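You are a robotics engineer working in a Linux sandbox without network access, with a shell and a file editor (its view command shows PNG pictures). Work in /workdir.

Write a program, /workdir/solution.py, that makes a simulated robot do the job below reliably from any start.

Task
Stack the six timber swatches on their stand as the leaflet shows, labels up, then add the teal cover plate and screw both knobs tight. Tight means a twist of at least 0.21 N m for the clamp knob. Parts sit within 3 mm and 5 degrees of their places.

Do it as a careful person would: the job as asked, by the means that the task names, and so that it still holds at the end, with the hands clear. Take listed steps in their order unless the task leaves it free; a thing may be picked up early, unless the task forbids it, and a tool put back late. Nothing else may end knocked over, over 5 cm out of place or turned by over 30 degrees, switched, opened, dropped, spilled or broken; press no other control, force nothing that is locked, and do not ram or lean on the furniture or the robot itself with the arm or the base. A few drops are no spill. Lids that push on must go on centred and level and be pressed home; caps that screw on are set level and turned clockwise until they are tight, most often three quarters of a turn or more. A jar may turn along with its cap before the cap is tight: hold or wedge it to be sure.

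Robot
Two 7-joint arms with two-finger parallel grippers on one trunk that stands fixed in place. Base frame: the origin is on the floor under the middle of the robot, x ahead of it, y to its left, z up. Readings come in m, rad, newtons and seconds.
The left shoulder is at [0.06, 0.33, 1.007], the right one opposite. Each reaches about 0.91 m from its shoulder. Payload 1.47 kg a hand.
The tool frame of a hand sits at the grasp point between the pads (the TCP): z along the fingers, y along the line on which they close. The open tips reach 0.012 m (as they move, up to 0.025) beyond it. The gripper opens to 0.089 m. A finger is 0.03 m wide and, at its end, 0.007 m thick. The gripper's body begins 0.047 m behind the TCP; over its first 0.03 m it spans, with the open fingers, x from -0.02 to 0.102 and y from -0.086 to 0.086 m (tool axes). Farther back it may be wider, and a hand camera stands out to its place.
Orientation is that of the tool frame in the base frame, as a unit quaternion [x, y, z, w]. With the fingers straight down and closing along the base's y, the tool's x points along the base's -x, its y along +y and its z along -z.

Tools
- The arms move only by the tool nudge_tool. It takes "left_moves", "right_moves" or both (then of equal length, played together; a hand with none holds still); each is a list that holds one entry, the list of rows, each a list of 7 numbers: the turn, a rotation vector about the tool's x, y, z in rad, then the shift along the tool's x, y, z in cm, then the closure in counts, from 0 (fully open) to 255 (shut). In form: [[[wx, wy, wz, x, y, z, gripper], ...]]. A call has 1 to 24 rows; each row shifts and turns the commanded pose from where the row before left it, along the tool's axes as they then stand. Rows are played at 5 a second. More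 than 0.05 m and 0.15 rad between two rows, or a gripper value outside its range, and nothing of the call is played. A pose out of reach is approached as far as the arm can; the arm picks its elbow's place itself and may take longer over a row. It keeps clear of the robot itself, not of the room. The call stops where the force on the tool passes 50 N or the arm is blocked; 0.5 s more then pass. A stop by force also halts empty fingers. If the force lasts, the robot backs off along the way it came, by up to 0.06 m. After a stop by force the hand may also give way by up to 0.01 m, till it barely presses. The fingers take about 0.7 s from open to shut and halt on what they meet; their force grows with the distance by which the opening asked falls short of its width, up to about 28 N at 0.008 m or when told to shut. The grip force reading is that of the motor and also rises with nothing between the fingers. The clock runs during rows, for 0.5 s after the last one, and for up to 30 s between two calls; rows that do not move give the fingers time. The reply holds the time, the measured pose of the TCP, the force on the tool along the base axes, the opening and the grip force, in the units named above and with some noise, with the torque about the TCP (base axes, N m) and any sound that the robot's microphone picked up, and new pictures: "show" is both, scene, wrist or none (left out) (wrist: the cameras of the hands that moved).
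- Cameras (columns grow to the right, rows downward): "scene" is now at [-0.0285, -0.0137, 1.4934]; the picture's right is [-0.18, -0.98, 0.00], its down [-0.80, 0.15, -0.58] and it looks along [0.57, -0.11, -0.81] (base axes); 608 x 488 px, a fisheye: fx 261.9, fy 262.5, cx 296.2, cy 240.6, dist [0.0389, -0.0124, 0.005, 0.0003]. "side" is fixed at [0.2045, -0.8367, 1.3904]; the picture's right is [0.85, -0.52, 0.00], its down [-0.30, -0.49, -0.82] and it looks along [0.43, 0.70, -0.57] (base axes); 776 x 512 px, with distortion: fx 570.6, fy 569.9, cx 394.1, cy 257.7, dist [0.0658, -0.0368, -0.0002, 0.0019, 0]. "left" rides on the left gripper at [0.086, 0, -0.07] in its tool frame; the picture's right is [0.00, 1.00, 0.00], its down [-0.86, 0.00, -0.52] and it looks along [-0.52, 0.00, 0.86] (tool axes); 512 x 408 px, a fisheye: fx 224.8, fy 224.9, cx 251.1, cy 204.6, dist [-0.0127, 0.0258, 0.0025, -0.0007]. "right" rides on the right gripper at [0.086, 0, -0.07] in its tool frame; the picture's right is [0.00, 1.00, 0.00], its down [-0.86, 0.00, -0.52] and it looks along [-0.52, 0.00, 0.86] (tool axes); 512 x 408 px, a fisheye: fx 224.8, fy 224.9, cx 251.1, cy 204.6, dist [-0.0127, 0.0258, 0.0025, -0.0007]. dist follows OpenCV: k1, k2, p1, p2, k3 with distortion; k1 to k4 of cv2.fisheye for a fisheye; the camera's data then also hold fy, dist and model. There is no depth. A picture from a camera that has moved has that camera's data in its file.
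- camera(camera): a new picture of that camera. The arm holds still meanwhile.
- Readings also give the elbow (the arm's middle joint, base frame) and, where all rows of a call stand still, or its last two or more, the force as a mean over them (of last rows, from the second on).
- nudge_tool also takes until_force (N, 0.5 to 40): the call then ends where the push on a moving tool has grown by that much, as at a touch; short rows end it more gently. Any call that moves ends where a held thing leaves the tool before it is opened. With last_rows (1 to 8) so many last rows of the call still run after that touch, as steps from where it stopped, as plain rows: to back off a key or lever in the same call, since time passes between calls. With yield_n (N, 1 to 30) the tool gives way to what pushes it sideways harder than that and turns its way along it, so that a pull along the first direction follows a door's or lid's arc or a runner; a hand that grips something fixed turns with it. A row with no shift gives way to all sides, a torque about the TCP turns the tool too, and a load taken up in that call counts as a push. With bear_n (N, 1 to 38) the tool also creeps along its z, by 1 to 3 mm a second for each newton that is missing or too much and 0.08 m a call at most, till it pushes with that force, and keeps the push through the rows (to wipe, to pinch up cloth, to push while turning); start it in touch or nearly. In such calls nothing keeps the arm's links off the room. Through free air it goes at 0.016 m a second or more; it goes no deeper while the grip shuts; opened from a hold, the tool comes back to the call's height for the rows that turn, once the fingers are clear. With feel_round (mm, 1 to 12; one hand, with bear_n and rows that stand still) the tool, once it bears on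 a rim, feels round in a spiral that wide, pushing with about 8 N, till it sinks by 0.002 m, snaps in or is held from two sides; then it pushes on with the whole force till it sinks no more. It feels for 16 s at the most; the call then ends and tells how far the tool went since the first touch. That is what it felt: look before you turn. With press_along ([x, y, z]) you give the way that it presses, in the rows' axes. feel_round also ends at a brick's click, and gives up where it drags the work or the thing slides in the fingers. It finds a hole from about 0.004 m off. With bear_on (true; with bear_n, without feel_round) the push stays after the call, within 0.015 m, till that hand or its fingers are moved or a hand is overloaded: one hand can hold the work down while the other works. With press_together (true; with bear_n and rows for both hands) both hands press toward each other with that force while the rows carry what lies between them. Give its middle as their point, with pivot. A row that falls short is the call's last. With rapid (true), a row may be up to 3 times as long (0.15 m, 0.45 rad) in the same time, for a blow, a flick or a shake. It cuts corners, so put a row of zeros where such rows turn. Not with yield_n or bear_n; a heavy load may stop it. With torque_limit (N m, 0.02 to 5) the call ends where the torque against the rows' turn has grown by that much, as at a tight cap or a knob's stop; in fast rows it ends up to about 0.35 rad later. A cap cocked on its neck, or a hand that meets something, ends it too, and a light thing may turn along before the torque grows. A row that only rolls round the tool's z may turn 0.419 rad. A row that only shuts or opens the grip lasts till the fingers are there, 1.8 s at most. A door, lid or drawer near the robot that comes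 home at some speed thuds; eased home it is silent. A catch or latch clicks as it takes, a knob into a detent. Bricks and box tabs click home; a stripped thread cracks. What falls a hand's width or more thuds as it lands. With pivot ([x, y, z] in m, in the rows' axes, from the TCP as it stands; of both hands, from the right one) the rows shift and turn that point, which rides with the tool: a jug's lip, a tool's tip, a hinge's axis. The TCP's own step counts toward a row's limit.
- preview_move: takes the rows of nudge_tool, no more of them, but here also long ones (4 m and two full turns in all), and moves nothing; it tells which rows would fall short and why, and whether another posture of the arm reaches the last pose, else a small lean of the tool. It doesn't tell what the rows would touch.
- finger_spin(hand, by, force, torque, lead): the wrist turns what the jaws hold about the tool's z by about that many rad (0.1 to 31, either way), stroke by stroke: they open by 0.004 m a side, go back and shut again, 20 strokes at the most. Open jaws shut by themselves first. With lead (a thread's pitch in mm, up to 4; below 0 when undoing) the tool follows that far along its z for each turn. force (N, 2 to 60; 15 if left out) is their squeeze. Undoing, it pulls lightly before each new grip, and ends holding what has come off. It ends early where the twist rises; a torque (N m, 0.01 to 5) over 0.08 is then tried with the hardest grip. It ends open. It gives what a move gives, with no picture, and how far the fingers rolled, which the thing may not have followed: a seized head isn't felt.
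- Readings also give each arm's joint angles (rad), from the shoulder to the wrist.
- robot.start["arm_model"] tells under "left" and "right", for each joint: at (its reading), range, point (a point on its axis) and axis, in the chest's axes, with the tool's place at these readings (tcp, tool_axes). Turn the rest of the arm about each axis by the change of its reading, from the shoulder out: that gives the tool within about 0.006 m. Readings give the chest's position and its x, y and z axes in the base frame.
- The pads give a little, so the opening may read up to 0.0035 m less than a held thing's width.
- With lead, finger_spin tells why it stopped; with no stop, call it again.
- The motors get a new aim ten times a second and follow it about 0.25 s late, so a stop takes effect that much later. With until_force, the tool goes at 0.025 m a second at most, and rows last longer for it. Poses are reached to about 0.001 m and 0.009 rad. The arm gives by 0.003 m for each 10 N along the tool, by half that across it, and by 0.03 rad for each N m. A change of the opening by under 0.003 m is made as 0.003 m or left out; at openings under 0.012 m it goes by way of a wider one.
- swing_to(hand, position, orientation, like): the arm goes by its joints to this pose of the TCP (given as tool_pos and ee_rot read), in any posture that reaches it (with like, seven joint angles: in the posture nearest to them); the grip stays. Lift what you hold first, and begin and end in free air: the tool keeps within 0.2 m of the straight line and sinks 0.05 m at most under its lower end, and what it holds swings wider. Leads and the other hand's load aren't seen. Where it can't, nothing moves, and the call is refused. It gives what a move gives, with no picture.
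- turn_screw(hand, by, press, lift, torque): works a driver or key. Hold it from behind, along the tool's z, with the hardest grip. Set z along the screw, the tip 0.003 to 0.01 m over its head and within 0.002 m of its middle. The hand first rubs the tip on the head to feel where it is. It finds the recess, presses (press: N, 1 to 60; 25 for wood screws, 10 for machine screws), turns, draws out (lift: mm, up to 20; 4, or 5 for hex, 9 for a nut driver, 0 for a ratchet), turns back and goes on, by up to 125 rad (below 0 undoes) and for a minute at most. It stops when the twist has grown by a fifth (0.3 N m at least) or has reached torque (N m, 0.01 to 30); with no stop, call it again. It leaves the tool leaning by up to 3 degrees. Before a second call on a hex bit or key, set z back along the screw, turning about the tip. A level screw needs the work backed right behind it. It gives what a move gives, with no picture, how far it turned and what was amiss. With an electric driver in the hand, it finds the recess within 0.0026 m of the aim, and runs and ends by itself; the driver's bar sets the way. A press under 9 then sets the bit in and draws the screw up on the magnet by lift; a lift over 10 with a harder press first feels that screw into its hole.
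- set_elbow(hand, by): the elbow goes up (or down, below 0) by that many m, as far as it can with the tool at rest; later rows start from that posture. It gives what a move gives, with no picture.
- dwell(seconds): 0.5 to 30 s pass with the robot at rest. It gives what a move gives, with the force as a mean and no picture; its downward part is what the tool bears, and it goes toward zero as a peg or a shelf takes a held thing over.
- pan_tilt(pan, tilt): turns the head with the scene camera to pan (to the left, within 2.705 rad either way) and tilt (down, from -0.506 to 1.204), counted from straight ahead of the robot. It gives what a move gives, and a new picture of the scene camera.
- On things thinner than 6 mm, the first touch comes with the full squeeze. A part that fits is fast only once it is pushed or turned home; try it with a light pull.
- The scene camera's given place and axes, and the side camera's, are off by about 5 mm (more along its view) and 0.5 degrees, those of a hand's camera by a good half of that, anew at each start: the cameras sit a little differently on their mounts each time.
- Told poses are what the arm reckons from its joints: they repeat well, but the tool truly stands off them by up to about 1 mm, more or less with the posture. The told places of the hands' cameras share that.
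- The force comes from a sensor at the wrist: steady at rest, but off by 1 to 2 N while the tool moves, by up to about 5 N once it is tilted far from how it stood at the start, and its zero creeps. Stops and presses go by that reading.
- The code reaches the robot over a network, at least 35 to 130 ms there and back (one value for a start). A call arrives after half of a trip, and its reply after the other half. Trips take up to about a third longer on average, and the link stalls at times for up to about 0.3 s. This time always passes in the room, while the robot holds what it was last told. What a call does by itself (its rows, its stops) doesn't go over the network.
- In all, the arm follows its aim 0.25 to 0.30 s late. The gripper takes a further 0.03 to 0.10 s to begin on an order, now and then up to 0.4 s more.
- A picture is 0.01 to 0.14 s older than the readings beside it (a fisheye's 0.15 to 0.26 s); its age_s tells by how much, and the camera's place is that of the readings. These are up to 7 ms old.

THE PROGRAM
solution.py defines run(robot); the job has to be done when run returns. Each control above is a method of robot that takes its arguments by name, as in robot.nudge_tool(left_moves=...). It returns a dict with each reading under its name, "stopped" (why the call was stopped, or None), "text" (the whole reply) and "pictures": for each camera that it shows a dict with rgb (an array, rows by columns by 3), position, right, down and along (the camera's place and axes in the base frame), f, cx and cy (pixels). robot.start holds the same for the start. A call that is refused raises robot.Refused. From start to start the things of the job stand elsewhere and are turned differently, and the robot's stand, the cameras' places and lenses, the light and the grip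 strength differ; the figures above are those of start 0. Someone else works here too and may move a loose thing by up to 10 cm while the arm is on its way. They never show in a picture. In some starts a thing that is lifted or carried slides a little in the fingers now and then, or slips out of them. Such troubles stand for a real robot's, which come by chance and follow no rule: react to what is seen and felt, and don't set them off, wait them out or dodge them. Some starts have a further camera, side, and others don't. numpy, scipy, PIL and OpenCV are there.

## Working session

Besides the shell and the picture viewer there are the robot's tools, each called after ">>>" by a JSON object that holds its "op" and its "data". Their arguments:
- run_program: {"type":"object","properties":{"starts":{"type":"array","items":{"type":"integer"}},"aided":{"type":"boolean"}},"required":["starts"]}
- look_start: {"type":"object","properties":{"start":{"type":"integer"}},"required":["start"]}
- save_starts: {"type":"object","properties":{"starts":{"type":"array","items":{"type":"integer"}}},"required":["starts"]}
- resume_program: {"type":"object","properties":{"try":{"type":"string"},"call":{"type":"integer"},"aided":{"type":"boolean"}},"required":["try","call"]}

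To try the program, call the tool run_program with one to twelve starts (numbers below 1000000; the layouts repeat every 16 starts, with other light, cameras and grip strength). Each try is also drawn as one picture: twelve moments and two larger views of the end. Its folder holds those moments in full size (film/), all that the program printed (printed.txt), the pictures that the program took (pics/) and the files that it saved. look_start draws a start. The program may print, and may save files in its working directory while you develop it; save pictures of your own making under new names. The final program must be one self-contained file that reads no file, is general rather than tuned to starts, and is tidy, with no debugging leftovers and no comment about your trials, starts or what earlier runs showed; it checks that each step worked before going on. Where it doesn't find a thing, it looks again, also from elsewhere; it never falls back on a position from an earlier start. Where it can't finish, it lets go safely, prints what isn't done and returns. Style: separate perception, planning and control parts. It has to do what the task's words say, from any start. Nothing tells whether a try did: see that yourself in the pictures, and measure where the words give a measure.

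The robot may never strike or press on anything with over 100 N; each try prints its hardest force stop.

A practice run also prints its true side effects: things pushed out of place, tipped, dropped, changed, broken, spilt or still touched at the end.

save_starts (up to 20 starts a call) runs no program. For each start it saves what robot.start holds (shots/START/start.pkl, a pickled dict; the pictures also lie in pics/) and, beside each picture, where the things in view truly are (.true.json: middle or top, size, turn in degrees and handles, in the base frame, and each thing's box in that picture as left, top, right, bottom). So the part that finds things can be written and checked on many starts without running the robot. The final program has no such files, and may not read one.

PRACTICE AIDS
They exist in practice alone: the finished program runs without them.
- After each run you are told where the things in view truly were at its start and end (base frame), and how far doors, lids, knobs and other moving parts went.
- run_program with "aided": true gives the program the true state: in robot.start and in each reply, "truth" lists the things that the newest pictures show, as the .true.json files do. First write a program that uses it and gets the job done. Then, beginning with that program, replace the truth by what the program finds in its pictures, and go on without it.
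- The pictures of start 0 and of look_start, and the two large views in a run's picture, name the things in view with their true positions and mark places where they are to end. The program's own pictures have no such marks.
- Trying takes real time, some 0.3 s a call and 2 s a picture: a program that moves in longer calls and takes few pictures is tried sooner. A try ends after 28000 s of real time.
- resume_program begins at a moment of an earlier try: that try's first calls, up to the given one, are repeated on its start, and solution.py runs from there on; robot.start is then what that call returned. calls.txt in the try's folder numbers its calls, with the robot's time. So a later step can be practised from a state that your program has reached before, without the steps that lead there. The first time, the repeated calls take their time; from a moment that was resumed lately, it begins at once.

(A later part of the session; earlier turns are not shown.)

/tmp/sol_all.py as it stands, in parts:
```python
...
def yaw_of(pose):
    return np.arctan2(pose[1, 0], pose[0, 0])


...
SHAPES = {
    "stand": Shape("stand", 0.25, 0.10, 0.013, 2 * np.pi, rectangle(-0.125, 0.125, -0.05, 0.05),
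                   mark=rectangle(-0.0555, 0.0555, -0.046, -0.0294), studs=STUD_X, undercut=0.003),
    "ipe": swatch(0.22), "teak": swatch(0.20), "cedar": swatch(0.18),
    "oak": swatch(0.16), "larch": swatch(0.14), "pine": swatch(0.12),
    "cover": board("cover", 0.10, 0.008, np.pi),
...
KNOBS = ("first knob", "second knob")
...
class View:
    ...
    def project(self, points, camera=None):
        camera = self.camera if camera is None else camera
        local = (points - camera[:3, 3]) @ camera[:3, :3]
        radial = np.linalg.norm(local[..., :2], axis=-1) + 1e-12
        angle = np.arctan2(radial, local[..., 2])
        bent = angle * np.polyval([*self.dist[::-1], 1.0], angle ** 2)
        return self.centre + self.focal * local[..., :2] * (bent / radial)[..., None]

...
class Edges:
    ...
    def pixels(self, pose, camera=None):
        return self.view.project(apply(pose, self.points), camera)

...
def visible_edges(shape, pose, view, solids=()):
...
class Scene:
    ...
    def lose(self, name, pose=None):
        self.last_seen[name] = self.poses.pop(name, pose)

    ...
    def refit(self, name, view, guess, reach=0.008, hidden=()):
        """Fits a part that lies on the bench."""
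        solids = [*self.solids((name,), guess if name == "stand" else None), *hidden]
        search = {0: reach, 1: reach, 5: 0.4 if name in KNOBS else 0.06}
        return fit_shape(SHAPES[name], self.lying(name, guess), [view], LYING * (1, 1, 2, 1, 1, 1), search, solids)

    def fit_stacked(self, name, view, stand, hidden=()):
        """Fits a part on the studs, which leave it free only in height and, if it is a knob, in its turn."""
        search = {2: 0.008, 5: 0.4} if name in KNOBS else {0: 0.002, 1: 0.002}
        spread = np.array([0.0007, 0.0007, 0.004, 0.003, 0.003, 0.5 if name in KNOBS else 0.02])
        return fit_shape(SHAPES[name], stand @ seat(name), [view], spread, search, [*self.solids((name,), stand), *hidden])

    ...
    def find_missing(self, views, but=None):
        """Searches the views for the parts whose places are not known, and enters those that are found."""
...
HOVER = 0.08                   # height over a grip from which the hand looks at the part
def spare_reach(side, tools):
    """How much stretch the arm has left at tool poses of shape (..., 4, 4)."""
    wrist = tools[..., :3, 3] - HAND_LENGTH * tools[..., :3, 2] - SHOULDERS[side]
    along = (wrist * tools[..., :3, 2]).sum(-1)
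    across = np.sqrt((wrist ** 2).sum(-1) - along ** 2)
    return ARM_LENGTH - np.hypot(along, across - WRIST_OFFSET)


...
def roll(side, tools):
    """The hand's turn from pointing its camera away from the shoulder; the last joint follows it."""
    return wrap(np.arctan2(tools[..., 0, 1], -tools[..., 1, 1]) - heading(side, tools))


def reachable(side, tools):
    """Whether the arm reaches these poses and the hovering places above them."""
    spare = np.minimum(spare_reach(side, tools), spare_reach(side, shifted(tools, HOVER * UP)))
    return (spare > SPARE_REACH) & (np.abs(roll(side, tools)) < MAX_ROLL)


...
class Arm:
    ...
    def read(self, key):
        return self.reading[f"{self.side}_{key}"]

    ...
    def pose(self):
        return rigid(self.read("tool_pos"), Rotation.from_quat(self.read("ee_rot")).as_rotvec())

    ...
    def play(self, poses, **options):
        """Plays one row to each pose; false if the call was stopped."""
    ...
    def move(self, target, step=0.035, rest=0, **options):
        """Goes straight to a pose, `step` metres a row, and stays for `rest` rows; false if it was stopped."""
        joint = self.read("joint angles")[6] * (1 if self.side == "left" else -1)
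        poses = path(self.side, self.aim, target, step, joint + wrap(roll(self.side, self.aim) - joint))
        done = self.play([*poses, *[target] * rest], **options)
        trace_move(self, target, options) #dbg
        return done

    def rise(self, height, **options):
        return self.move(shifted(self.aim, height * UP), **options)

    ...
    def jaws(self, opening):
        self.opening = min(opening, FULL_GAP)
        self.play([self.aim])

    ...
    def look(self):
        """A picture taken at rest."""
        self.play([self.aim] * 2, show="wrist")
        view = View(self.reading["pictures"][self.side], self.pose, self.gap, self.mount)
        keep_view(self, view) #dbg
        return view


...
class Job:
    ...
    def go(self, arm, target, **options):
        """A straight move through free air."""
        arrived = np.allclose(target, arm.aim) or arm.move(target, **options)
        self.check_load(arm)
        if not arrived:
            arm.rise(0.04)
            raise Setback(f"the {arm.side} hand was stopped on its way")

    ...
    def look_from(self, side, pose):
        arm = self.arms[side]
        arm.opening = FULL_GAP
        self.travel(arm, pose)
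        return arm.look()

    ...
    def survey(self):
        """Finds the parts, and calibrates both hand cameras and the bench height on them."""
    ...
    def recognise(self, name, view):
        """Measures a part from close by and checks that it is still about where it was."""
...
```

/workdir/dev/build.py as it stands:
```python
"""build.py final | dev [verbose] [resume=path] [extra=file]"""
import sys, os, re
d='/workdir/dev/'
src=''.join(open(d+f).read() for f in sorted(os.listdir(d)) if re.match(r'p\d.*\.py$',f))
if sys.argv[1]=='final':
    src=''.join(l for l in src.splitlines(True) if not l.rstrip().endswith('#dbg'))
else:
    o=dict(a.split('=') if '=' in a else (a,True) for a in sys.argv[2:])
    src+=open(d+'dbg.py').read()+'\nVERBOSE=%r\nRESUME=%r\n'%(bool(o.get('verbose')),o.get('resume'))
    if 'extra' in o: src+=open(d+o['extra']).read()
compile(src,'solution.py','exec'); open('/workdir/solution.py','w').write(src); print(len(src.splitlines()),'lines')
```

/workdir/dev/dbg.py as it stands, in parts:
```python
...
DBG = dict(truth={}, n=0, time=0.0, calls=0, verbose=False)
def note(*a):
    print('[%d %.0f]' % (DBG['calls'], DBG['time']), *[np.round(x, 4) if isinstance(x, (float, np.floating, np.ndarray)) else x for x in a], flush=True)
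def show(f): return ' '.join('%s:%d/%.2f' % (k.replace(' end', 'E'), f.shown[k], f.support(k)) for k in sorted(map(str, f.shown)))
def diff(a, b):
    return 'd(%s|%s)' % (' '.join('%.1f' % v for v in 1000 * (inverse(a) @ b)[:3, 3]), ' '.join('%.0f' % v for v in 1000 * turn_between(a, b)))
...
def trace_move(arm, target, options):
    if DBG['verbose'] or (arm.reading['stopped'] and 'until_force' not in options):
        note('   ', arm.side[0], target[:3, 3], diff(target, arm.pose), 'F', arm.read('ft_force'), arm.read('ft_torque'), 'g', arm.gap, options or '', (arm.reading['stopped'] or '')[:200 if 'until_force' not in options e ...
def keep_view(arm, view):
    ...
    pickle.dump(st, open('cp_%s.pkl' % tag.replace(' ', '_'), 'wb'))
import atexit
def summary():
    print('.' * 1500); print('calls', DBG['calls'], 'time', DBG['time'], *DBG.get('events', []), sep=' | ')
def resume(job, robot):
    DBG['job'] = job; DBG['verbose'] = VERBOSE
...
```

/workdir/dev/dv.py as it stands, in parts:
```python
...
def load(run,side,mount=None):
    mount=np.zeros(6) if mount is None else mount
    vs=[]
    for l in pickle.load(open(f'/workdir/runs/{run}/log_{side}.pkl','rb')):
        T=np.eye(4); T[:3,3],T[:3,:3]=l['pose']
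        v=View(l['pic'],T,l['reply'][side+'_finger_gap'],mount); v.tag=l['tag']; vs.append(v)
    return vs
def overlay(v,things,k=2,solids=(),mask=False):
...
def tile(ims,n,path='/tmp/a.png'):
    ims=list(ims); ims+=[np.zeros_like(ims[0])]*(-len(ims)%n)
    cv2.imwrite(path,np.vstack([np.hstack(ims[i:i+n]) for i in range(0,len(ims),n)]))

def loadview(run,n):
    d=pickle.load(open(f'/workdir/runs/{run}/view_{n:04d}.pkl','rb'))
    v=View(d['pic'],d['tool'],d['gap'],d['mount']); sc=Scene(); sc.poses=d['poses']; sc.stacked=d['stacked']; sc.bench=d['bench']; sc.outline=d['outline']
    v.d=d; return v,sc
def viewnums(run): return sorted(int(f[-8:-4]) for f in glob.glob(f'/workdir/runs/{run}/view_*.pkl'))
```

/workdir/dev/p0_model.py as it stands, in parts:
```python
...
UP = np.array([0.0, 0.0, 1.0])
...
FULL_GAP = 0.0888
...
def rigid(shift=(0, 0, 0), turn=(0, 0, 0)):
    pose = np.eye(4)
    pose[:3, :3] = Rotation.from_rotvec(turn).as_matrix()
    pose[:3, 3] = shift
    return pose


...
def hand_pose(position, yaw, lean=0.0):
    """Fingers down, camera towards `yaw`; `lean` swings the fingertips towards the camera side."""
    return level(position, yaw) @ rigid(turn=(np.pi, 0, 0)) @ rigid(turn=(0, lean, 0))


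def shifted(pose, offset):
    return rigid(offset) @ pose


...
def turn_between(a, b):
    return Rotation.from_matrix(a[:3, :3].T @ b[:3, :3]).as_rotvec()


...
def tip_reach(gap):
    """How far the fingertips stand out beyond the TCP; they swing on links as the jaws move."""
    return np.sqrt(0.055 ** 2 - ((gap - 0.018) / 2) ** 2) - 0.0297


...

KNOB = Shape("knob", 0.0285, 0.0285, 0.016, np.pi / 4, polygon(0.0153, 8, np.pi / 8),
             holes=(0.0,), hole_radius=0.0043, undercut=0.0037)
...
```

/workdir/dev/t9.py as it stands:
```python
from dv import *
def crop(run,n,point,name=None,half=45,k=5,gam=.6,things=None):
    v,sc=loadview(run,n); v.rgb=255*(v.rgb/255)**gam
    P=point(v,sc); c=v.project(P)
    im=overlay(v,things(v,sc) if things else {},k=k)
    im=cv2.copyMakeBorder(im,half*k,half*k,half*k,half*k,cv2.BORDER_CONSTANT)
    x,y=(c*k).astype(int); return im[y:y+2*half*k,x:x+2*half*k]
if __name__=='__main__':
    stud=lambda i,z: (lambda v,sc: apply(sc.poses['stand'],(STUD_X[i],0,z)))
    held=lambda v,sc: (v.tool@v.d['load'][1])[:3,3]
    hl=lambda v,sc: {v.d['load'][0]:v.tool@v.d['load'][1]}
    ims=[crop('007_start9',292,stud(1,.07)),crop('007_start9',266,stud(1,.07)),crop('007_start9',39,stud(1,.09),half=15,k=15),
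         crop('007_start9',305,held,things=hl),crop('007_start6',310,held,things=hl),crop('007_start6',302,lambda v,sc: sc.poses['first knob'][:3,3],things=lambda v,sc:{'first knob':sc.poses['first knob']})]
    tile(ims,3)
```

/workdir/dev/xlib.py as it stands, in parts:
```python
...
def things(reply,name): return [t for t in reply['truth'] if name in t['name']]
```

View /workdir/start0/pics/000_side.png

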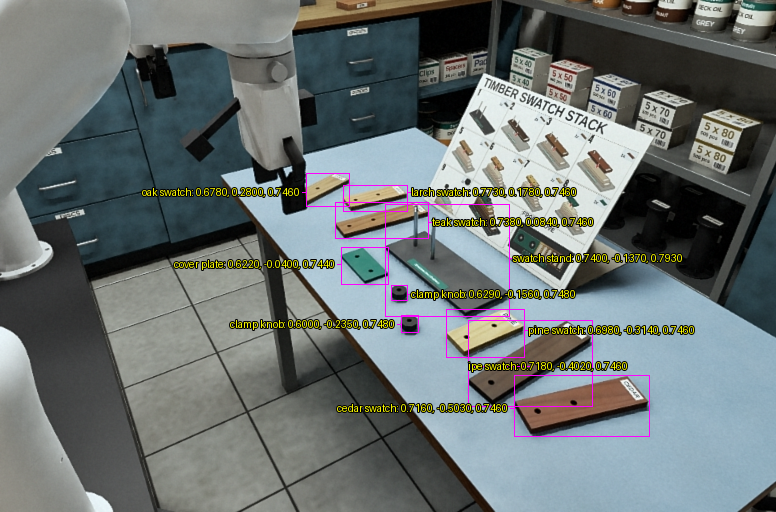

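```bash
cd /workdir; ls runs; ls runs/014_start100 | head -30; ls runs/014_start100 | wc -l; cat runs/014_start100/printed.txt | cut -c1-220 | tail -60; du -sh runs; df -h /workdir | tail -1
```

```text
002_start0
003_start0
004_start0
004_start10
004_start11
004_start12
004_start2
004_start3
004_start4
004_start5
004_start6
004_start9
005_start8
006_start8
007_start1
007_start6
007_start9
008_start6
009_start6
010_start6
011_start6
012_start6
013_start6
014_start100
014_start101
014_start102
014_start103
014_start104
014_start105
014_start106
014_start107
calls.txt
cp_0019.pkl
cp_0036.pkl
cp_0052.pkl
cp_0067.pkl
cp_0079.pkl
cp_0090.pkl
cp_0092.pkl
cp_0107.pkl
cp_0133.pkl
cp_0150.pkl
cp_0177.pkl
cp_0201.pkl
cp_0220.pkl
cp_0273.pkl
cp_0291.pkl
cp_0334.pkl
cp_0367.pkl
cp_0379.pkl
cp_0382.pkl
film
film.png
pics
printed.txt
solution.py
view_0004.pkl
view_0006.pkl
view_0008.pkl
view_0011.pkl
view_0013.pkl
88
[201 341] move oak left lean 0.0 x 0.0 to [0.62   0.0875] 8.821
[205 349] confirm oak d(0.3 -0.3 -0.1|0 -0 -1) hole:32/1.00 holeE:10/1.00 mark:11/1.00 side:64/0.98 
[211 357] gripped oak 0.0502 [0.0, 0.0, 0.0] d(-0.2 -0.2 -0.2|-2 -2 -4)
[216 363] held oak d(-0.4 -0.6 -0.0|0 -5 -3) hole:32/0.97 holeE:10/1.00 mark:11/1.00 side:24/0.96
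[225 378] confirm oak d(-1.4 1.4 0.1|0 0 0) hole:32/1.00 holeE:10/1.00 mark:11/1.00 side:64/1.00 
[230 385] gripped oak 0.0502 [-0.2, 0.0, -0.5] d(-0.5 0.1 0.6|0 -2 -0)
[235 392] held oak d(0.1 0.1 0.0|0 2 -3) hole:32/1.00 holeE:10/1.00 labelE:10/0.70 mark:11/0.82 side:24/0.96
[235 392] seat? cedar d(0.1 -0.1 0.5|2 -2 -1) hole:24/0.75 holeE:2/0.50 mark:11/1.00 side:62/0.97
[237 395] held oak d(0.1 -0.3 0.8|-0 -2 2) hole:32/0.97 holeE:10/0.70 labelE:3/0.67 mark:11/1.00 side:25/1.00
[242 403] BLOCKED oak 79.8203 (0, 0)
[244 405] held oak d(0.0 -0.1 -0.4|0 3 -0) hole:32/0.97 holeE:10/0.20 labelE:10/1.00 mark:11/1.00 side:25/1.00
[247 410] BLOCKED oak 80.0509 [0.0008 0.    ]
[249 411] held oak d(-0.3 0.2 0.0|-0 1 0) hole:32/0.94 holeE:10/0.33 labelE:10/1.00 mark:11/1.00 side:24/1.00
[254 418] BLOCKED oak 81.8011 [-0.0008  0.    ]
[256 420] held oak d(0.1 -0.1 0.2|0 -1 2) hole:32/1.00 holeE:10/0.15 labelE:10/1.00 mark:11/1.00 side:25/1.00
[258 423] BLOCKED oak 80.1531 [0.0004 0.0007]
[260 425] held oak d(0.2 0.2 0.2|-0 1 -3) hole:32/0.97 holeE:10/0.23 labelE:10/1.00 mark:11/1.00 side:24/1.00
[262 428] BLOCKED oak 80.6266 [-0.0004 -0.0007]
[264 430] held oak d(0.0 -0.1 -0.4|-0 2 1) hole:32/0.94 holeE:10/0.37 labelE:10/1.00 mark:11/1.00 side:24/1.00
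[269 439] lowered oak 0.2607 [-0.1, 0.2, 0.2]
[273 444] seat? oak d(-0.4 -0.2 -1.0|-0 1 -0) hole:32/0.75 holeE:10/0.89 mark:11/1.00 side:64/0.98
[273 444] confirm stand d(0.6 0.0 -0.4|-0 0 -0) holeE:5/1.00 labelE:20/1.00 mark:5/0.76 side:100/1.00 stud:28/1.00 
[273 444] move larch left lean 0.0 x 0.0 to [0.6075 0.1   ] 6.4763
[277 453] confirm larch d(-0.3 -0.4 -0.4|0 0 -2) hole:32/1.00 holeE:10/1.00 mark:11/1.00 side:56/0.96 
[283 461] gripped larch 0.0502 [-0.1, -0.1, 0.2] d(0.3 -0.0 -0.8|-8 -4 -4)
[287 466] held larch d(0.1 -0.4 0.3|1 -6 -0) hole:32/1.00 holeE:10/1.00 labelE:20/0.93 mark:11/1.00 side:20/1.00
[296 482] confirm larch d(-1.7 1.2 0.2|-0 0 -5) hole:32/1.00 holeE:10/1.00 mark:11/1.00 side:56/1.00 
[302 490] gripped larch 0.0502 [-0.5, 0.0, 0.0] d(-0.3 -0.0 0.6|0 -2 -9)
[307 498] held larch d(0.1 -0.4 -0.1|0 1 -7) hole:32/0.94 holeE:10/1.00 labelE:20/1.00 mark:11/0.91 side:20/0.95
[307 498] seat? oak d(-0.6 0.2 -0.4|-2 2 1) hole:29/0.80 holeE:3/0.67 mark:11/1.00 side:55/0.96
[309 500] held larch d(-0.4 0.5 0.4|0 -1 1) hole:32/0.88 holeE:10/1.00 labelE:20/0.92 mark:11/1.00 side:20/1.00
[312 506] BLOCKED larch 81.1938 (0, 0)
[314 508] held larch d(0.0 -0.3 0.1|0 -0 -0) hole:32/0.94 holeE:10/1.00 labelE:20/0.87 mark:11/1.00 side:20/1.00
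[317 512] BLOCKED larch 82.4825 [0.0008 0.    ]
[319 513] held larch d(0.1 0.2 -0.1|-0 -0 0) hole:32/1.00 holeE:10/1.00 labelE:20/0.92 mark:11/1.00 side:20/1.00
[324 520] BLOCKED larch 85.9254 [-0.0008  0.    ]
[326 522] held larch d(0.4 -0.1 -0.1|-0 0 -1) hole:32/0.97 holeE:10/1.00 labelE:20/0.85 mark:11/1.00 side:20/1.00
[330 530] lowered larch 0.4075 [-0.3, 0.2, 0.3]
[334 534] seat? larch d(-0.6 0.5 0.1|-0 -1 -2) hole:32/0.81 holeE:10/1.00 mark:11/1.00 side:56/0.91
[334 534] confirm stand d(0.1 0.3 0.3|0 0 0) holeE:4/1.00 labelE:20/1.00 mark:4/0.46 side:100/1.00 stud:20/1.00 
[337 539] confirm pine d(-4.9 0.9 -0.4|0 0 -6) hole:32/1.00 holeE:10/1.00 mark:11/1.00 side:48/1.00 
[342 546] gripped pine 0.0502 [-0.3, 0.2, -0.2] d(0.0 -0.1 0.5|2 -4 1)
[347 553] held pine d(0.1 -0.2 0.7|-0 -1 -2) hole:32/0.91 holeE:10/1.00 labelE:20/0.95 mark:11/1.00 side:16/1.00
[347 553] seat? larch d(-0.7 0.6 -0.3|-1 0 -0) hole:32/0.79 holeE:5/0.60 mark:11/1.00 side:47/0.98
[349 555] held pine d(0.1 -0.0 -2.5|-1 -33 2) hole:32/1.00 holeE:10/1.00 labelE:20/0.85 mark:11/1.00 side:23/1.00
[354 564] BLOCKED pine 80.0608 (0, 0)
[356 566] held pine d(0.1 0.4 -0.2|-0 -3 -3) hole:32/1.00 holeE:10/1.00 labelE:20/1.00 mark:11/1.00 side:24/1.00
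[358 569] BLOCKED pine 79.1589 [0.0008 0.    ]
[360 570] held pine d(-0.2 -0.2 0.3|-0 5 1) hole:32/0.97 holeE:10/1.00 labelE:20/0.95 mark:11/1.00 side:23/1.00
[363 576] lowered pine 0.2238 [-0.8, -0.5, 3.8]
[367 580] seat? pine d(-0.2 -0.4 -0.1|0 -0 4) hole:32/0.85 holeE:10/0.80 mark:11/0.91 side:48/1.00
[367 580] confirm stand d(-0.2 0.1 0.2|0 0 -0) holeE:2/1.00 labelE:20/1.00 mark:3/0.00 side:100/1.00 stud:12/1.00 
[370 584] confirm cover d(-0.8 0.4 1.5|0 -0 1) hole:32/1.00 labelE:10/1.00 side:40/0.75 
[375 591] gripped cover 0.0502 [-0.1, 0.1, -0.1] d(0.1 -0.6 -0.5|-1 4 2)
[378 596]     r [ 0.5985 -0.0662  0.8241] d(-0.5 0.4 0.1|-1 4 -3) F [-0.5, 0.4, -0.2] [-0.02, -0.06, -0.01] g 0.0073  stopped in row 10 (right hand): the held thing left the tool; the commanded pose is now the measured o
[378 596] SLIPPED cover 0.0073 [ 0.5981 -0.0656  0.8076] -92.5927
Setback: the cover slipped out of the fingers.
[382 602] found cover [ 0.5991 -0.0663  0.7482] 
Stopping: there is no way to get at the cover.
Not done: the cover is not on the stand; the first knob is not on the stand; the second knob is not on the stand.
1.1G	runs
/dev/vda        252G  2.5G   79G   4% /
```

```bash
cd /workdir/runs; for s in 100 101 102 103 104 105 106 107; do echo "== $s"; grep -A2 -E "SLIPPED" 014_start$s/printed.txt | grep -E "SLIPPED|found" | cut -c1-140; grep -E "^Setback" 014_start$s/printed.txt | sort | uniq -c; done; cat /workdir/dev/x5.py /workdir/dev/t14.py
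```

```text
== 100
[378 596] SLIPPED cover 0.0073 [ 0.5981 -0.0656  0.8076] -92.5927
[382 602] found cover [ 0.5991 -0.0663  0.7482] 
      1 Setback: the cover slipped out of the fingers.
== 101
[291 504] SLIPPED larch 0.0 [0.6186 0.0864 0.7811] 11.4781
[296 514] found larch [0.6194 0.0872 0.7511] 
[330 567] SLIPPED pine 0.0 [ 0.7331 -0.31    0.793 ] 1.0313
[334 571] found pine [ 0.7321 -0.3097  0.7508] 
      1 Setback: the fingers missed the first knob.
      1 Setback: the larch slipped out of the fingers.
      1 Setback: the pine slipped out of the fingers.
== 102
      1 Setback: the fingers missed the cover.
== 103
      4 Setback: the fingers missed the larch.
== 104
[234 416] SLIPPED larch 0.0172 [0.7289 0.175  0.7807] -1.8326
[238 421] found larch [0.7291 0.1749 0.7512] 
[246 433] SLIPPED larch 0.0213 [0.7283 0.1748 0.7815] -0.9167
[250 438] found larch [0.7288 0.1769 0.7513] 
      1 Setback: the fingers missed the cover.
     22 Setback: the first knob is not seen on its stud.
      2 Setback: the larch slipped out of the fingers.
      1 Setback: the teak is not where it was.
== 105
      1 Setback: the teak does not go onto the studs.
      2 Setback: the teak is not where it was.
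== 106
== 107
[251 428] SLIPPED larch 0.0208 [0.6656 0.1757 0.7822] 6.1881
[255 432] found larch [0.6663 0.1753 0.7513] 
[366 594] SLIPPED cover 0.0 [ 0.5823 -0.1731  0.8083] 26.2384
      1 Setback: the cover slipped out of the fingers.
      1 Setback: the larch slipped out of the fingers.

def run(robot):
    job = resume(Job(robot), robot); arm = job.right; sc = job.scene
    job.measure_stand(); name = 'first knob'
    job.pick(arm, name, plan_stacking_grip(sc, name))
    job.load.pose = max((job.load.pose @ level((0, 0, 0), turn) for turn in turns(KNOB)), key=lambda pose: pose[0, 0])
    job.travel(arm, job.over_seat(STUD_HEIGHT + 0.012))
    for i, (dx, dy) in enumerate([(0, 0), (1, 1), (-2.5, 0), (0, -2), (1.5, -1), (-1, 2.5)]):
        job.measure_load(arm)
        a = rigid((dx / 1000, dy / 1000, 0))
        arm.settle(a @ job.over_seat(STUD_HEIGHT + 0.003), apply(job.load.pose, KNOB.foot))
        arm.move(a @ job.over_seat(STUD_HEIGHT - 0.01), step=0.002, until_force=3)
        note('touch', dx, dy, job.foot_height() * 1000)
        arm.play([arm.aim], bear_n=6, feel_round=3); 
        r = arm.reading; arm.aim = arm.pose
        note('felt', job.foot_height() * 1000, diff(rigid(job.over_seat(0)[:3, 3]), rigid(arm.pose[:3, 3])), r['stopped'], arm.read('ft_force'), arm.gap,
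             {k: v for k, v in r.items() if not k.startswith(('left', 'right', 'chest', 'head')) and k not in ('text', 'truth', 'pictures')})
        if i == 0: print(r['text'][-500:])
        arm.play([arm.aim] * 3); note('rest', job.foot_height() * 1000, arm.read('ft_force'))
        arm.move(shifted(arm.aim, (STUD_HEIGHT + .012 - job.foot_height()) * UP), step=.004, until_force=6)
        if arm.reading['stopped']: note(arm.reading['stopped']); break
    job.measure_load(arm)
from dv import *
TIP=Shape("tip",.0064,.0064,0.0,2*np.pi,polygon(.0033,12))
def tipfit(v,S,i,solids=()):
    g=S@rigid((STUD_X[i],0,STUD_HEIGHT)); P=apply(g,np.c_[polygon(.0033,12),np.zeros(12)])
    if not v.sees(P,solids).all(): return None
    # bright blob centroid
    xs=np.arange(-.006,.0061,.0002); G=np.stack(np.meshgrid(xs,xs,[0],indexing='ij'),-1)[:,:,0]
    L=sample(v.light,v.project(apply(g,G))).min(-1)
    r=np.linalg.norm(G[...,:2],axis=-1); k=cv2.getStructuringElement(cv2.MORPH_ELLIPSE,(31,31)).astype(np.float32)
    R=cv2.filter2D(L,-1,k/k.sum()); R[r>.0025]=-1; a=np.unravel_index(R.argmax(),R.shape)
    return 1000*G[a][:2]
for run in ['014_start101','014_start103','014_start104','014_start106']:
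    print(run); out=[]
    for n in viewnums(run):
        v,sc=loadview(run,n)
        if 'stand' not in sc.poses or v.d['side']!='right' or 'cover' not in sc.stacked: continue
        S=sc.poses['stand']; loc=inverse(S)@v.tool
        if abs(loc[1,3])>.1 or abs(yaw_of(loc))>.1 or 'second knob' in sc.stacked: continue
        sol=[solid(SHAPES[v.d['load'][0]],v.tool@v.d['load'][1])] if v.d['load'] else []
        r=[None if KNOBS[i] in sc.stacked else tipfit(v,S,i,sol) for i in (0,1)]
        if any(x is not None for x in r) and len(out)<7: out.append(1); print('  ',n,(loc[:3,3]*1000).round(0),r, v.d['load'] and (v.d['load'][1][:3,3]*1000).round(1))
```

```bash
cd /workdir/runs; grep -n -B3 -A3 "missed the larch" 014_start103/printed.txt | cut -c1-260 | head -50; head -c 1500 014_start103/calls.txt
```

```text
64-[199 349] gripped larch 0.05 [0.5, -0.2, 0.1] d(0.4 0.0 -0.4|-6 -0 1)
65-[204 354] held larch d(1.0 -0.6 0.0|1 -1 2) hole:32/1.00 holeE:10/1.00 labelE:20/0.95 mark:11/1.00 side:29/1.00
66-[213 369] confirm larch d(-0.9 0.4 -0.5|-0 0 0) hole:32/1.00 holeE:10/1.00 mark:11/1.00 side:56/1.00 
67:Setback: the fingers missed the larch.
68-[221 383] found larch [0.6071 0.1009 0.7515] 
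69-[225 393] confirm larch d(-0.5 -0.5 0.3|0 0 -6) hole:32/1.00 holeE:10/1.00 mark:11/1.00 side:56/1.00 
70:Setback: the fingers missed the larch.
71-[233 407] found larch [0.6072 0.1006 0.7514] 
72-[237 417] confirm larch d(-0.6 -0.1 0.7|0 0 -5) hole:32/1.00 holeE:10/1.00 mark:11/1.00 side:56/1.00 
73:Setback: the fingers missed the larch.
74-[245 433] found larch [0.6072 0.0998 0.7508] 
75-[249 443] confirm larch d(-0.3 0.7 1.1|0 0 -4) hole:32/1.00 holeE:10/1.00 mark:11/1.00 side:56/1.00 
76:Setback: the fingers missed the larch.
77-[257 459] found larch [0.6073 0.1005 0.7514] 
78-[261 469] confirm larch d(-0.4 -0.4 0.7|0 0 -4) hole:32/1.00 holeE:10/1.00 mark:11/1.00 side:56/0.98 
79-[266 476] gripped larch 0.05 [-0.3, -0.4, 0.3] d(0.3 -0.6 -0.8|10 -5 -1)
1 5.2 s nudge_tool
2 10.6 s nudge_tool
3 11.6 s nudge_tool
4 12.5 s nudge_tool
5 16.0 s nudge_tool
6 16.9 s nudge_tool
7 21.6 s nudge_tool
8 22.5 s nudge_tool
9 25.4 s nudge_tool
10 26.9 s nudge_tool
11 27.9 s nudge_tool
12 30.4 s nudge_tool
13 31.4 s nudge_tool
14 35.4 s nudge_tool
15 36.4 s nudge_tool
16 39.8 s nudge_tool
17 40.8 s nudge_tool
18 44.2 s nudge_tool
19 45.2 s nudge_tool
20 61.2 s nudge_tool
21 62.2 s nudge_tool
22 63.1 s nudge_tool
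23 64.2 s nudge_tool
24 66.0 s nudge_tool
25 67.4 s nudge_tool
26 68.9 s nudge_tool
27 70.1 s nudge_tool
28 71.0 s nudge_tool
29 73.1 s nudge_tool
30 73.9 s nudge_tool
31 74.8 s nudge_tool
32 75.7 s nudge_tool
33 77.6 s nudge_tool
34 78.5 s nudge_tool
35 79.5 s nudge_tool
36 81.2 s nudge_tool
37 84.7 s nudge_tool
38 85.7 s nudge_tool
39 87.2 s nudge_tool
40 89.9 s nudge_tool
41 91.1 s nudge_tool
42 94.5 s nudge_tool
43 95.3 s nudge_tool
44 96.2 s nudge_tool
45 97.6 s nudge_tool
46 98.7 s nudge_tool
47 99.7 s nudge_tool
48 103.2 s nudge_tool
49 104.2 s nudge_tool
50 106.9 s nudge_tool
51 107.9 s nudge_tool
52 108.9 s nudge_tool
53 110.0 s nudge_tool
54 111.8 s nudge_tool
55 113.1 s nudge_tool
56 114.5 s nudge_tool
57 116.0 s nudge_tool
58 117.2 s nudge_tool
59 118.2 s nudge_tool
60 120.9 s nudge_tool
61 122.1 s nudge_tool
62 123.0 s nudge_tool
63 124.3 s nudge_tool
64 125.3 s nudge_tool
65 126.9 s nudge_tool
66 128.3 s nudge_tool
67 131.7 s nudge_tool
68 136.0 s nudge_tool
69 137.4 s nudge_tool
70 138.9 s nudge_tool
71 139.7 s nudge_
```

```bash
cd /workdir/runs; sed -n 209,268p 014_start103/calls.txt | tr '\n' ';' | sed 's/ s nudge_tool//g'; echo; cd /workdir/dev; cat > t15.py <<'E'
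from dv import *
ims=[]
for n in viewnums('014_start103'):
    if 210<n<270:
        v,sc=loadview('014_start103',n); print(n,v.tool[:3,3],np.degrees(yaw_of(v.tool)),np.degrees(roll('right',v.tool)),spare_reach('right',v.tool))
        if n in (213,221,261): ims.append(overlay(v,sc.poses,1))
print({k:(p[:3,3].round(3),np.degrees(yaw_of(p)).round()) for k,p in sc.poses.items()},sc.stacked)
tile(ims,3)
E
python t15.py; ls /workdir/runs/014_start103/film
```

```text
209 359.9;210 362.7;211 366.8;212 368.0;213 368.9;214 370.2;215 371.9;216 372.7;217 373.9;218 374.9;219 378.9;220 381.8;221 382.8;222 386.8;223 390.8;224 391.8;225 392.8;226 393.9;227 395.6;228 396.4;229 397.8;230 398.7;231 402.7;232 406.5;233 407.4;234 411.4;235 415.5;236 416.4;237 417.4;238 418.5;239 420.3;240 421.1;241 422.4;242 423.4;243 427.3;244 430.9;245 432.6;246 436.7;247 440.8;248 441.7;249 442.7;250 443.8;251 445.5;252 446.3;253 448.3;254 449.3;255 454.0;256 457.6;257 458.6;258 461.8;259 466.6;260 468.4;261 469.4;262 470.4;263 472.2;264 473.6;265 474.9;266 476.5;267 477.6;268 478.8;
213 [0.6102 0.0994 0.8484] 3.437589074222184 -34.5341824116089 0.021201883223016305
221 [0.5793 0.1112 0.8999] -22.957459400872118 -63.30787172619201 0.026266952315490255
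225 [0.6093 0.1008 0.8472] 4.012977546488552 -34.09287911551625 0.02233690630550933
233 [0.5796 0.1122 0.9005] -22.732169927789382 -63.131469420635355 0.026725279433920224
237 [0.6093 0.1004 0.8468] 3.8991752897656418 -34.182373734425425 0.021212335856238496
245 [0.5794 0.1112 0.8998] -22.844664392192062 -63.190579308267004 0.027257647930697293
249 [0.609 0.1   0.846] 3.555823726004528 -34.515864583097496 0.022408280841978434
257 [0.5798 0.1115 0.9008] -22.73241575708896 -63.07554816965155 0.028398615452961296
261 [0.6096 0.1004 0.8464] 3.785586941431543 -34.28275358507451 0.021222966602980176
{'stand': (array([ 0.716, -0.121,  0.753]), np.float64(-74.0)), 'pine': (array([ 0.675, -0.314,  0.752]), np.float64(-0.0)), 'first knob': (array([ 0.561, -0.158,  0.756]), np.float64(-4.0)), 'second knob': (array([ 0.621, -0.175,  0.756]), np.float64(20.0)), 'cover': (array([ 0.57 , -0.249,  0.748]), np.float64(95.0)), 'larch': (array([0.607, 0.101, 0.751]), np.float64(4.0))} ['ipe', 'teak', 'cedar', 'oak']
00_0s.png
01_35s.png
02_85s.png
03_123s.png
04_177s.png
05_246s.png
06_310s.png
07_431s.png
08_589s.png
09_806s.png
10_985s.png
11_1154s.png
```

View /tmp/a.png

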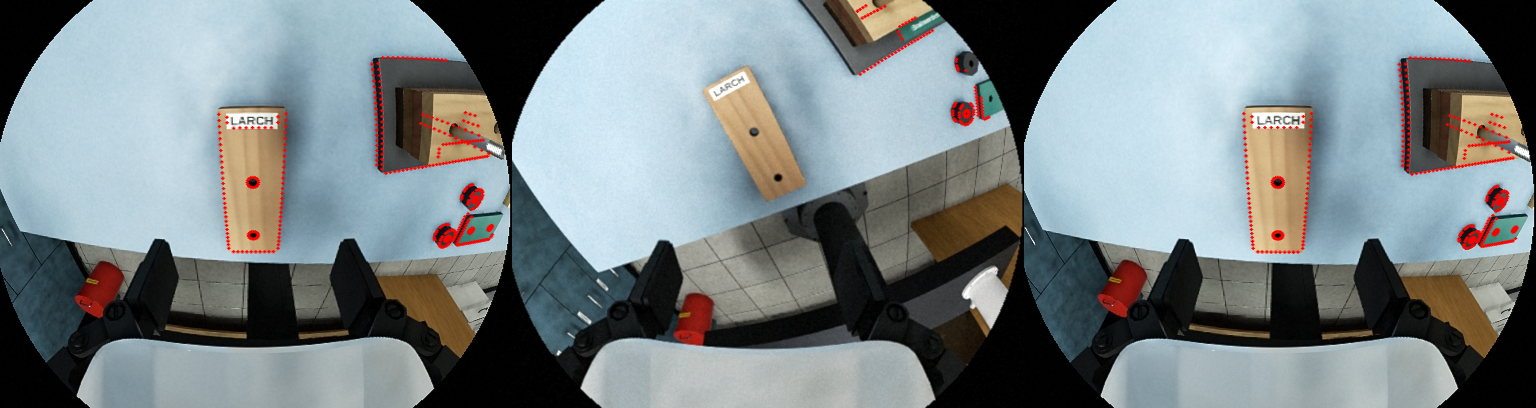

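```bash
cd /workdir/dev; cat t12.py t13.py; grep -E "knob first|knob second|held (first|second)|confirm (first|second)" /workdir/runs/014_start10[1346]/printed.txt | cut -d: -f1,2- | cut -c24-150 | awk 'NR%3==0' | head -40
```

```text
from dv import *
from t9 import crop
run='012_start6'; print(viewnums(run)[:25])
def circ(im,v,P,c,half,k,col):
    for q in v.project(P):
        cv2.circle(im,tuple(np.round(((q-c+half+.5)*k-.5)*16).astype(int)),16,col,-1,cv2.LINE_AA,4)
ims=[]
def cr(run,n,i,half=22,k=10):
    v,sc=loadview(run,n); v.rgb=255*(v.rgb/255)**.7; S=sc.poses['stand']
    c=np.round(v.project(apply(S,(STUD_X[i],0,STUD_HEIGHT-.004)))).astype(int)
    im=cv2.copyMakeBorder(v.rgb[...,::-1].astype(np.uint8),half,half,half,half,cv2.BORDER_CONSTANT)[c[1]:c[1]+2*half,c[0]:c[0]+2*half]
    im=cv2.resize(im,None,fx=k,fy=k,interpolation=cv2.INTER_CUBIC)
    circ(im,v,apply(S,np.c_[polygon(STUD_RADIUS,16)+(STUD_X[i],0),np.full(16,STUD_HEIGHT)]),c,half,k,(0,0,255))
    return im
tile([cr(run,301,1),cr(run,301,0),cr(run,314,0),cr(run,316,1),cr(run,339,1),cr(run,369,1),cr('007_start6',62,1),cr('007_start6',62,0)],4)
from dv import *
ims=[]
for run,n in (('014_start105',98),('014_start105',108),('014_start103',213),('014_start107',372),('014_start100',382),('014_start102',35)):
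    v,sc=loadview(run,n); th=dict(sc.poses)
    if v.d['load']: th[v.d['load'][0]]=v.tool@v.d['load'][1]
    v.rgb=255*(v.rgb/255)**.8
    ims.append(overlay(v,th,k=1))
tile(ims,3)
101/printed.txt:[59 127] confirm second knob d(-1.1 3.0 -0.1|-0 -0 -22) hole:16/1.00 side:33/1.00 
101/printed.txt:[394 661] confirm first knob d(-0.7 0.8 0.1|-0 -0 -45) hole:16/1.00 side:33/0.88 
101/printed.txt:[416 692] knob first knob d(-0.8 -0.4 7.7|0 0 39) hole:16/0.77 side:33/0.79
101/printed.txt:[485 970] held second knob d(-0.3 -0.5 0.7|0 5 1) hole:16/0.62 side:24/0.83
101/printed.txt:[527 1213] knob second knob d(-0.9 -0.5 0.7|-0 -0 73) hole:16/0.94 side:33/0.71
103/printed.txt:[344 594] held first knob d(0.5 -0.0 0.2|-0 -11 -0) hole:16/0.68 side:27/0.76
103/printed.txt:[409 857] confirm second knob d(-0.9 1.8 0.2|-0 0 1) hole:16/1.00 side:33/1.00 
103/printed.txt:[428 883] knob second knob d(-0.6 -0.6 8.0|0 1 -5) hole:16/1.00 side:33/0.88
104/printed.txt:[370 618] held first knob d(-0.3 -0.7 -0.4|-0 -2 2) hole:16/1.00 side:14/1.00
104/printed.txt:[391 650] held first knob d(0.6 0.0 -0.2|1 -9 -1) hole:16/0.45 side:26/0.81
104/printed.txt:[430 883] knob first knob d(-0.4 -0.5 1.6|0 -0 55) hole:16/1.00 side:33/0.60
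104/printed.txt:[442 899] knob first knob d(-0.2 -0.4 1.2|0 -0 -236) hole:16/0.97 side:30/0.46
104/printed.txt:[454 917] knob first knob d(-0.6 -0.3 2.4|0 -1 -191) hole:16/1.00 side:33/0.62
104/printed.txt:[471 955] knob first knob d(-0.4 -0.5 1.3|0 -1 -291) hole:16/0.94 side:30/0.62
104/printed.txt:[483 970] knob first knob d(-0.3 -0.3 1.4|-0 -0 465) hole:16/0.88 side:30/0.62
104/printed.txt:[495 985] knob first knob d(-0.3 -0.5 1.8|-0 -0 425) hole:16/0.91 side:30/0.59
104/printed.txt:[507 1000] knob first knob d(-0.5 -0.4 1.4|0 -1 -313) hole:16/0.88 side:33/0.62
104/printed.txt:[519 1015] knob first knob d(-0.4 -0.2 1.0|-0 -1 459) hole:16/0.90 side:30/0.55
106/printed.txt:[418 668] confirm first knob d(0.8 0.5 0.3|0 -0 22) hole:16/1.00 side:33/0.90 
106/printed.txt:[437 694] knob first knob d(-0.9 -1.1 8.1|0 -0 39) hole:16/0.65 side:33/0.76
106/printed.txt:[509 973] held second knob d(-0.4 -0.7 0.6|-0 -8 -0) hole:16/0.59 side:27/0.81
106/printed.txt:[549 1208] knob second knob d(-0.2 -0.7 1.2|0 -1 -331) hole:16/0.88 side:30/0.73
```

```bash
cd /workdir/dev; cat > t16.py <<'E'
from dv import *
def crop(v,P,things={},half=36,k=7,g=.55):
    c=np.round(v.project(np.asarray(P))).astype(int); rgb=255*(v.rgb/255)**g
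    im=cv2.copyMakeBorder(rgb[...,::-1].astype(np.uint8),half,half,half,half,cv2.BORDER_CONSTANT)[c[1]:c[1]+2*half,c[0]:c[0]+2*half]
    im=cv2.resize(im,None,fx=k,fy=k,interpolation=cv2.INTER_CUBIC)
    for n,T in things.items():
        for q in visible_edges(SHAPES[n],T,v).pixels(T): cv2.circle(im,tuple(np.round(((q-c+half+.5)*k-.5)*16).astype(int)),20,(0,0,255),-1,cv2.LINE_AA,4)
    return im
if __name__=='__main__':
    ims=[]
    for run,n in (('014_start104',430),('014_start101',416),('014_start106',549)):
        v,sc=loadview(run,n); nm=[k for k in KNOBS if k in sc.stacked][-1]; f=sc.fit_stacked(nm,v,sc.poses['stand']); ims.append(crop(v,f.pose[:3,3],{nm:f.pose},k=6,half=42))
    v,sc=loadview('014_start101',394); f=sc.refit('first knob',v,sc.poses['first knob']); ims.append(crop(v,f.pose[:3,3],{'first knob':f.pose},half=21,k=12))
    for run,n in (('014_start104',370),('014_start103',344)):
        v,sc=loadview(run,n); T=v.tool@v.d['load'][1]; ims.append(crop(v,T[:3,3],{'first knob':T},k=6,half=42))
    tile(ims,3)
E
python t16.py; cat /workdir/shots/0/pics/000_side.true.json | python -c "
import json,sys
for t in json.load(sys.stdin)['things']:
    if t['name'].startswith(('clamp','cover')): print(t)"
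```

```text
{'name': 'cover plate', 'centre': [0.622, -0.04, 0.744], 'size': [0.1, 0.05, 0.008], 'yaw': -91.0, 'tilt': 0, 'foot_top_z': [0.74, 0.748], 'box': [341, 247, 388, 284]}
{'name': 'clamp knob', 'centre': [0.629, -0.156, 0.748], 'size': [0.03, 0.029, 0.017], 'yaw': -95.0, 'tilt': 0, 'foot_top_z': [0.74, 0.757], 'box': [391, 285, 407, 300]}
{'name': 'clamp knob', 'centre': [0.6, -0.235, 0.748], 'size': [0.03, 0.029, 0.017], 'yaw': -107.0, 'tilt': 0, 'foot_top_z': [0.74, 0.757], 'box': [401, 315, 418, 332]}
```

View /tmp/a.png

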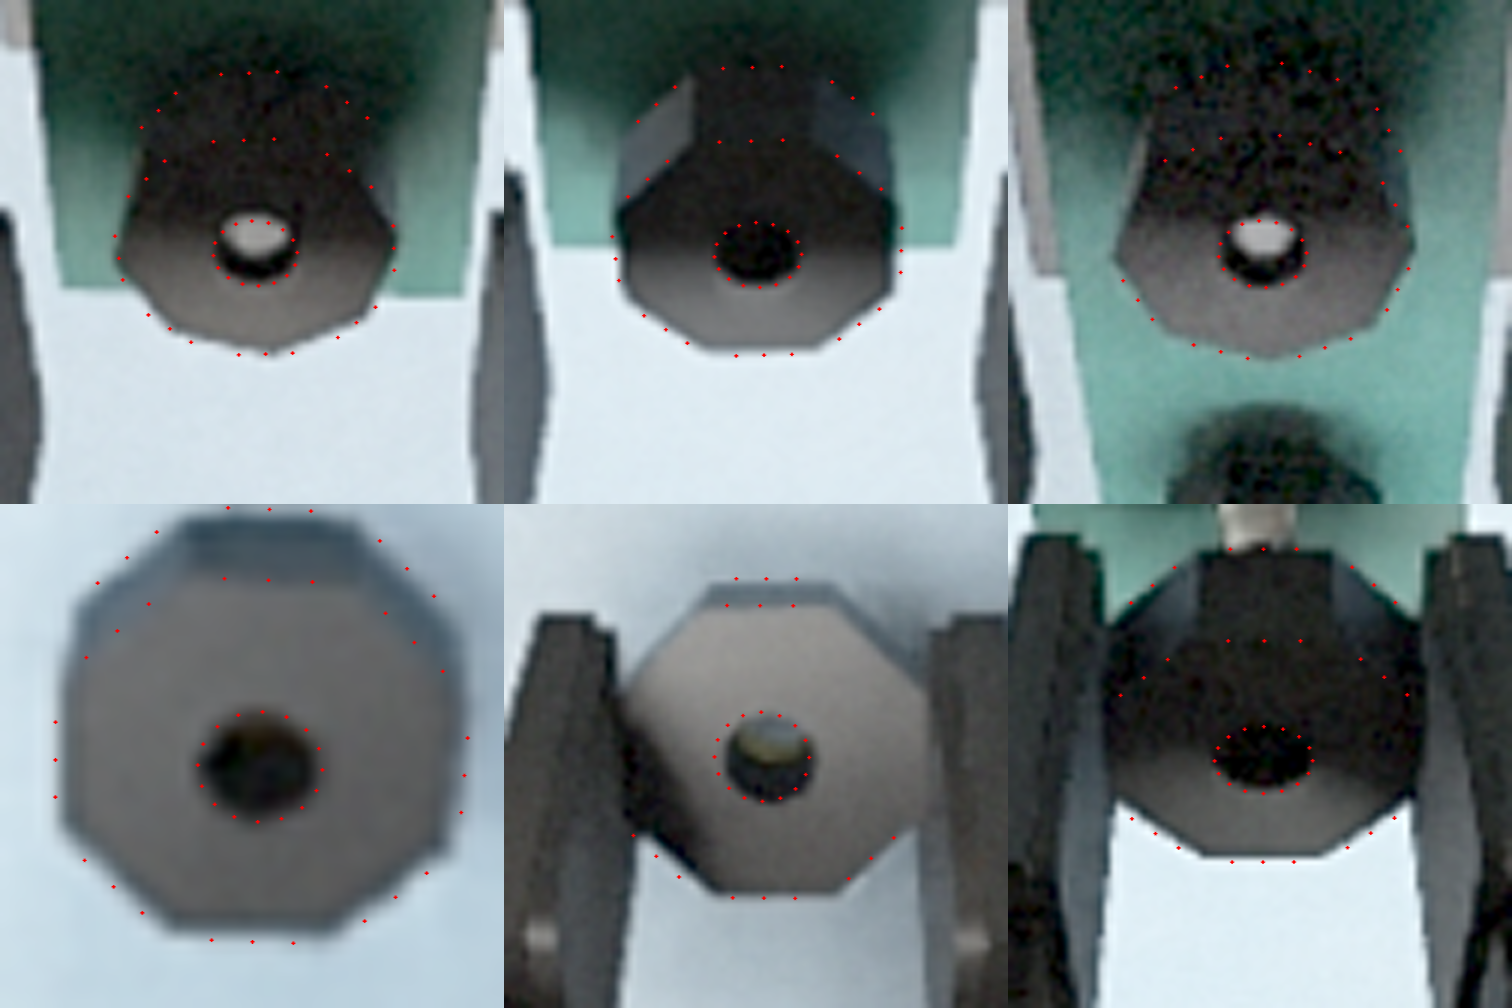

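```bash
cd /workdir/dev; cp p*.py dbg.py old/; python - <<'E'
s=open('dbg.py').read()
s=s.replace("""    print('[%d %.0f]' % (DBG['calls'], DBG['time']), *[np.round(x, 4) if isinstance(x, (float, np.floating, np.ndarray)) else x for x in a], flush=True)""",
"""    line = ' '.join(['[%d %.0f]' % (DBG['calls'], DBG['time']), *[str(np.round(x, 4) if isinstance(x, (float, np.floating, np.ndarray)) else x) for x in a]])
    if DBG.get('job'):
        with open('log.txt', 'a') as f: f.write(line + '\\n')
    elif not DBG.get('quiet'): _print(line)
_print = print
def print(*a, **k):
    if DBG.get('job'): note('>>', *a)
    _print(*a, **k)""")
s=s.replace("if DBG['verbose'] or (arm.reading['stopped'] and 'until_force' not in options):","if True:")
s=s.replace("(arm.reading['stopped'] or '')[:200 if 'until_force' not in options else 18]","(arm.reading['stopped'] or '')[:110]")
s=s.replace("""import atexit
def summary():
    print('.' * 1500); print('calls', DBG['calls'], 'time', DBG['time'], *DBG.get('events', []), sep=' | ')
""","")
open('dbg.py','w').write(s)
s=open('p0_model.py').read()
s=s.replace('0.0285, 0.0285, 0.016,','0.0285, 0.0285, 0.0167,')
open('p0_model.py','w').write(s)
E
cat > x6.py <<'E'

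def run(robot):
    job = resume(Job(robot), robot); arm = job.right; sc = job.scene
    job.survey()
    for name, force, step in (('cover', 3, .004), ('cover', 6, .004), ('pine', 5, .004), ('ipe', 5, .008), ('first knob', 3, .004)):
        pose = sc.poses[name]; lean = 0 if reachable('right', hand_pose(pose[:3, 3], 0)) else .4
        tool = hand_pose(pose[:3, 3], 0, lean) @ rigid((0, 0, -tip_reach(0)))
        job.recognise(name, job.look_from('right', shifted(tool, HOVER * UP)))
        pose = sc.poses[name]
        tool = hand_pose(pose[:3, 3], 0, lean) @ rigid((0, 0, -tip_reach(0)))
        arm.jaws(0)
        job.go(arm, shifted(tool, .02 * UP))
        arm.move(shifted(tool, -.005 * UP), step=.003, until_force=2)
        note('touch', name, lean, (arm.pose[2, 3] - tool[2, 3]) * 1000, arm.read('ft_force'))
        d = np.array([-.02, 0, 0]) if name != 'cover' or force == 3 else np.array([-.0, .02, 0])
        arm.play([arm.aim] * 3, bear_n=force, press_along=(arm.aim[:3, :3].T @ -UP).tolist()); note('bear', arm.reading['stopped'], arm.read('ft_force'), diff(arm.aim, arm.pose)); arm.aim = arm.pose
        p0 = arm.pose
        arm.move(shifted(arm.aim, d), step=step, bear_n=force, press_along=(arm.aim[:3, :3].T @ -UP).tolist())
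        note('dragged', arm.reading['stopped'], (arm.pose - p0)[:3, 3] * 1000, arm.read('ft_force'))
        arm.aim = arm.pose; arm.rise(HOVER); arm.jaws(FULL_GAP)
        v = arm.look(); sc.lose(name); sc.find_missing([v])
        if name in sc.poses: note('RESULT', name, force, (sc.poses[name] - pose)[:3, 3] * 1000, turn_between(pose, sc.poses[name]))
        else: note('not found'); break
E
python build.py dev extra=x6.py
```

```text
1585 lines
```

>>> {"op": "run_program", "data": {"starts": [0]}}

```text
start 0: the program ran to its end; ended at 133 s after 76 calls; force stops 0; side effects: none; picture: runs/015_start0/film.png
truly, at the start (base frame, m): swatch stand middle [0.74, -0.137, 0.793], turned -88.0 degrees; ipe swatch middle [0.718, -0.402, 0.746], turned 5.0 degrees; teak swatch middle [0.738, 0.084, 0.746], turned -5.0 degrees; cedar swatch middle [0.716, -0.503, 0.746], turned -16.0 degrees; oak swatch middle [0.678, 0.28, 0.746], turned 19.0 degrees; larch swatch middle [0.773, 0.178, 0.746], turned -6.0 degrees; pine swatch middle [0.698, -0.314, 0.746], turned -2.0 degrees; cover plate middle [0.622, -0.04, 0.744], turned -91.0 degrees; clamp knob middle [0.629, -0.156, 0.748], turned -95.0 degrees; clamp knob middle [0.6, -0.235, 0.748], turned -107.0 degrees
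truly, at the end (base frame, m): swatch stand middle [0.74, -0.137, 0.793], turned -88.0 degrees; ipe swatch middle [0.7, -0.401, 0.746], turned 5.0 degrees; teak swatch middle [0.738, 0.084, 0.746], turned -5.0 degrees; cedar swatch middle [0.716, -0.503, 0.746], turned -16.0 degrees; oak swatch middle [0.678, 0.28, 0.746], turned 19.0 degrees; larch swatch middle [0.773, 0.178, 0.746], turned -6.0 degrees; pine swatch middle [0.679, -0.314, 0.746], turned -2.0 degrees; cover plate middle [0.605, -0.021, 0.744], turned -91.0 degrees; clamp knob middle [0.611, -0.156, 0.748], turned -95.0 degrees; clamp knob middle [0.6, -0.235, 0.748], turned -107.0 degrees; swatch stack leaflet middle [0.969, -0.093, 0.873], turned -88.0 degrees
```

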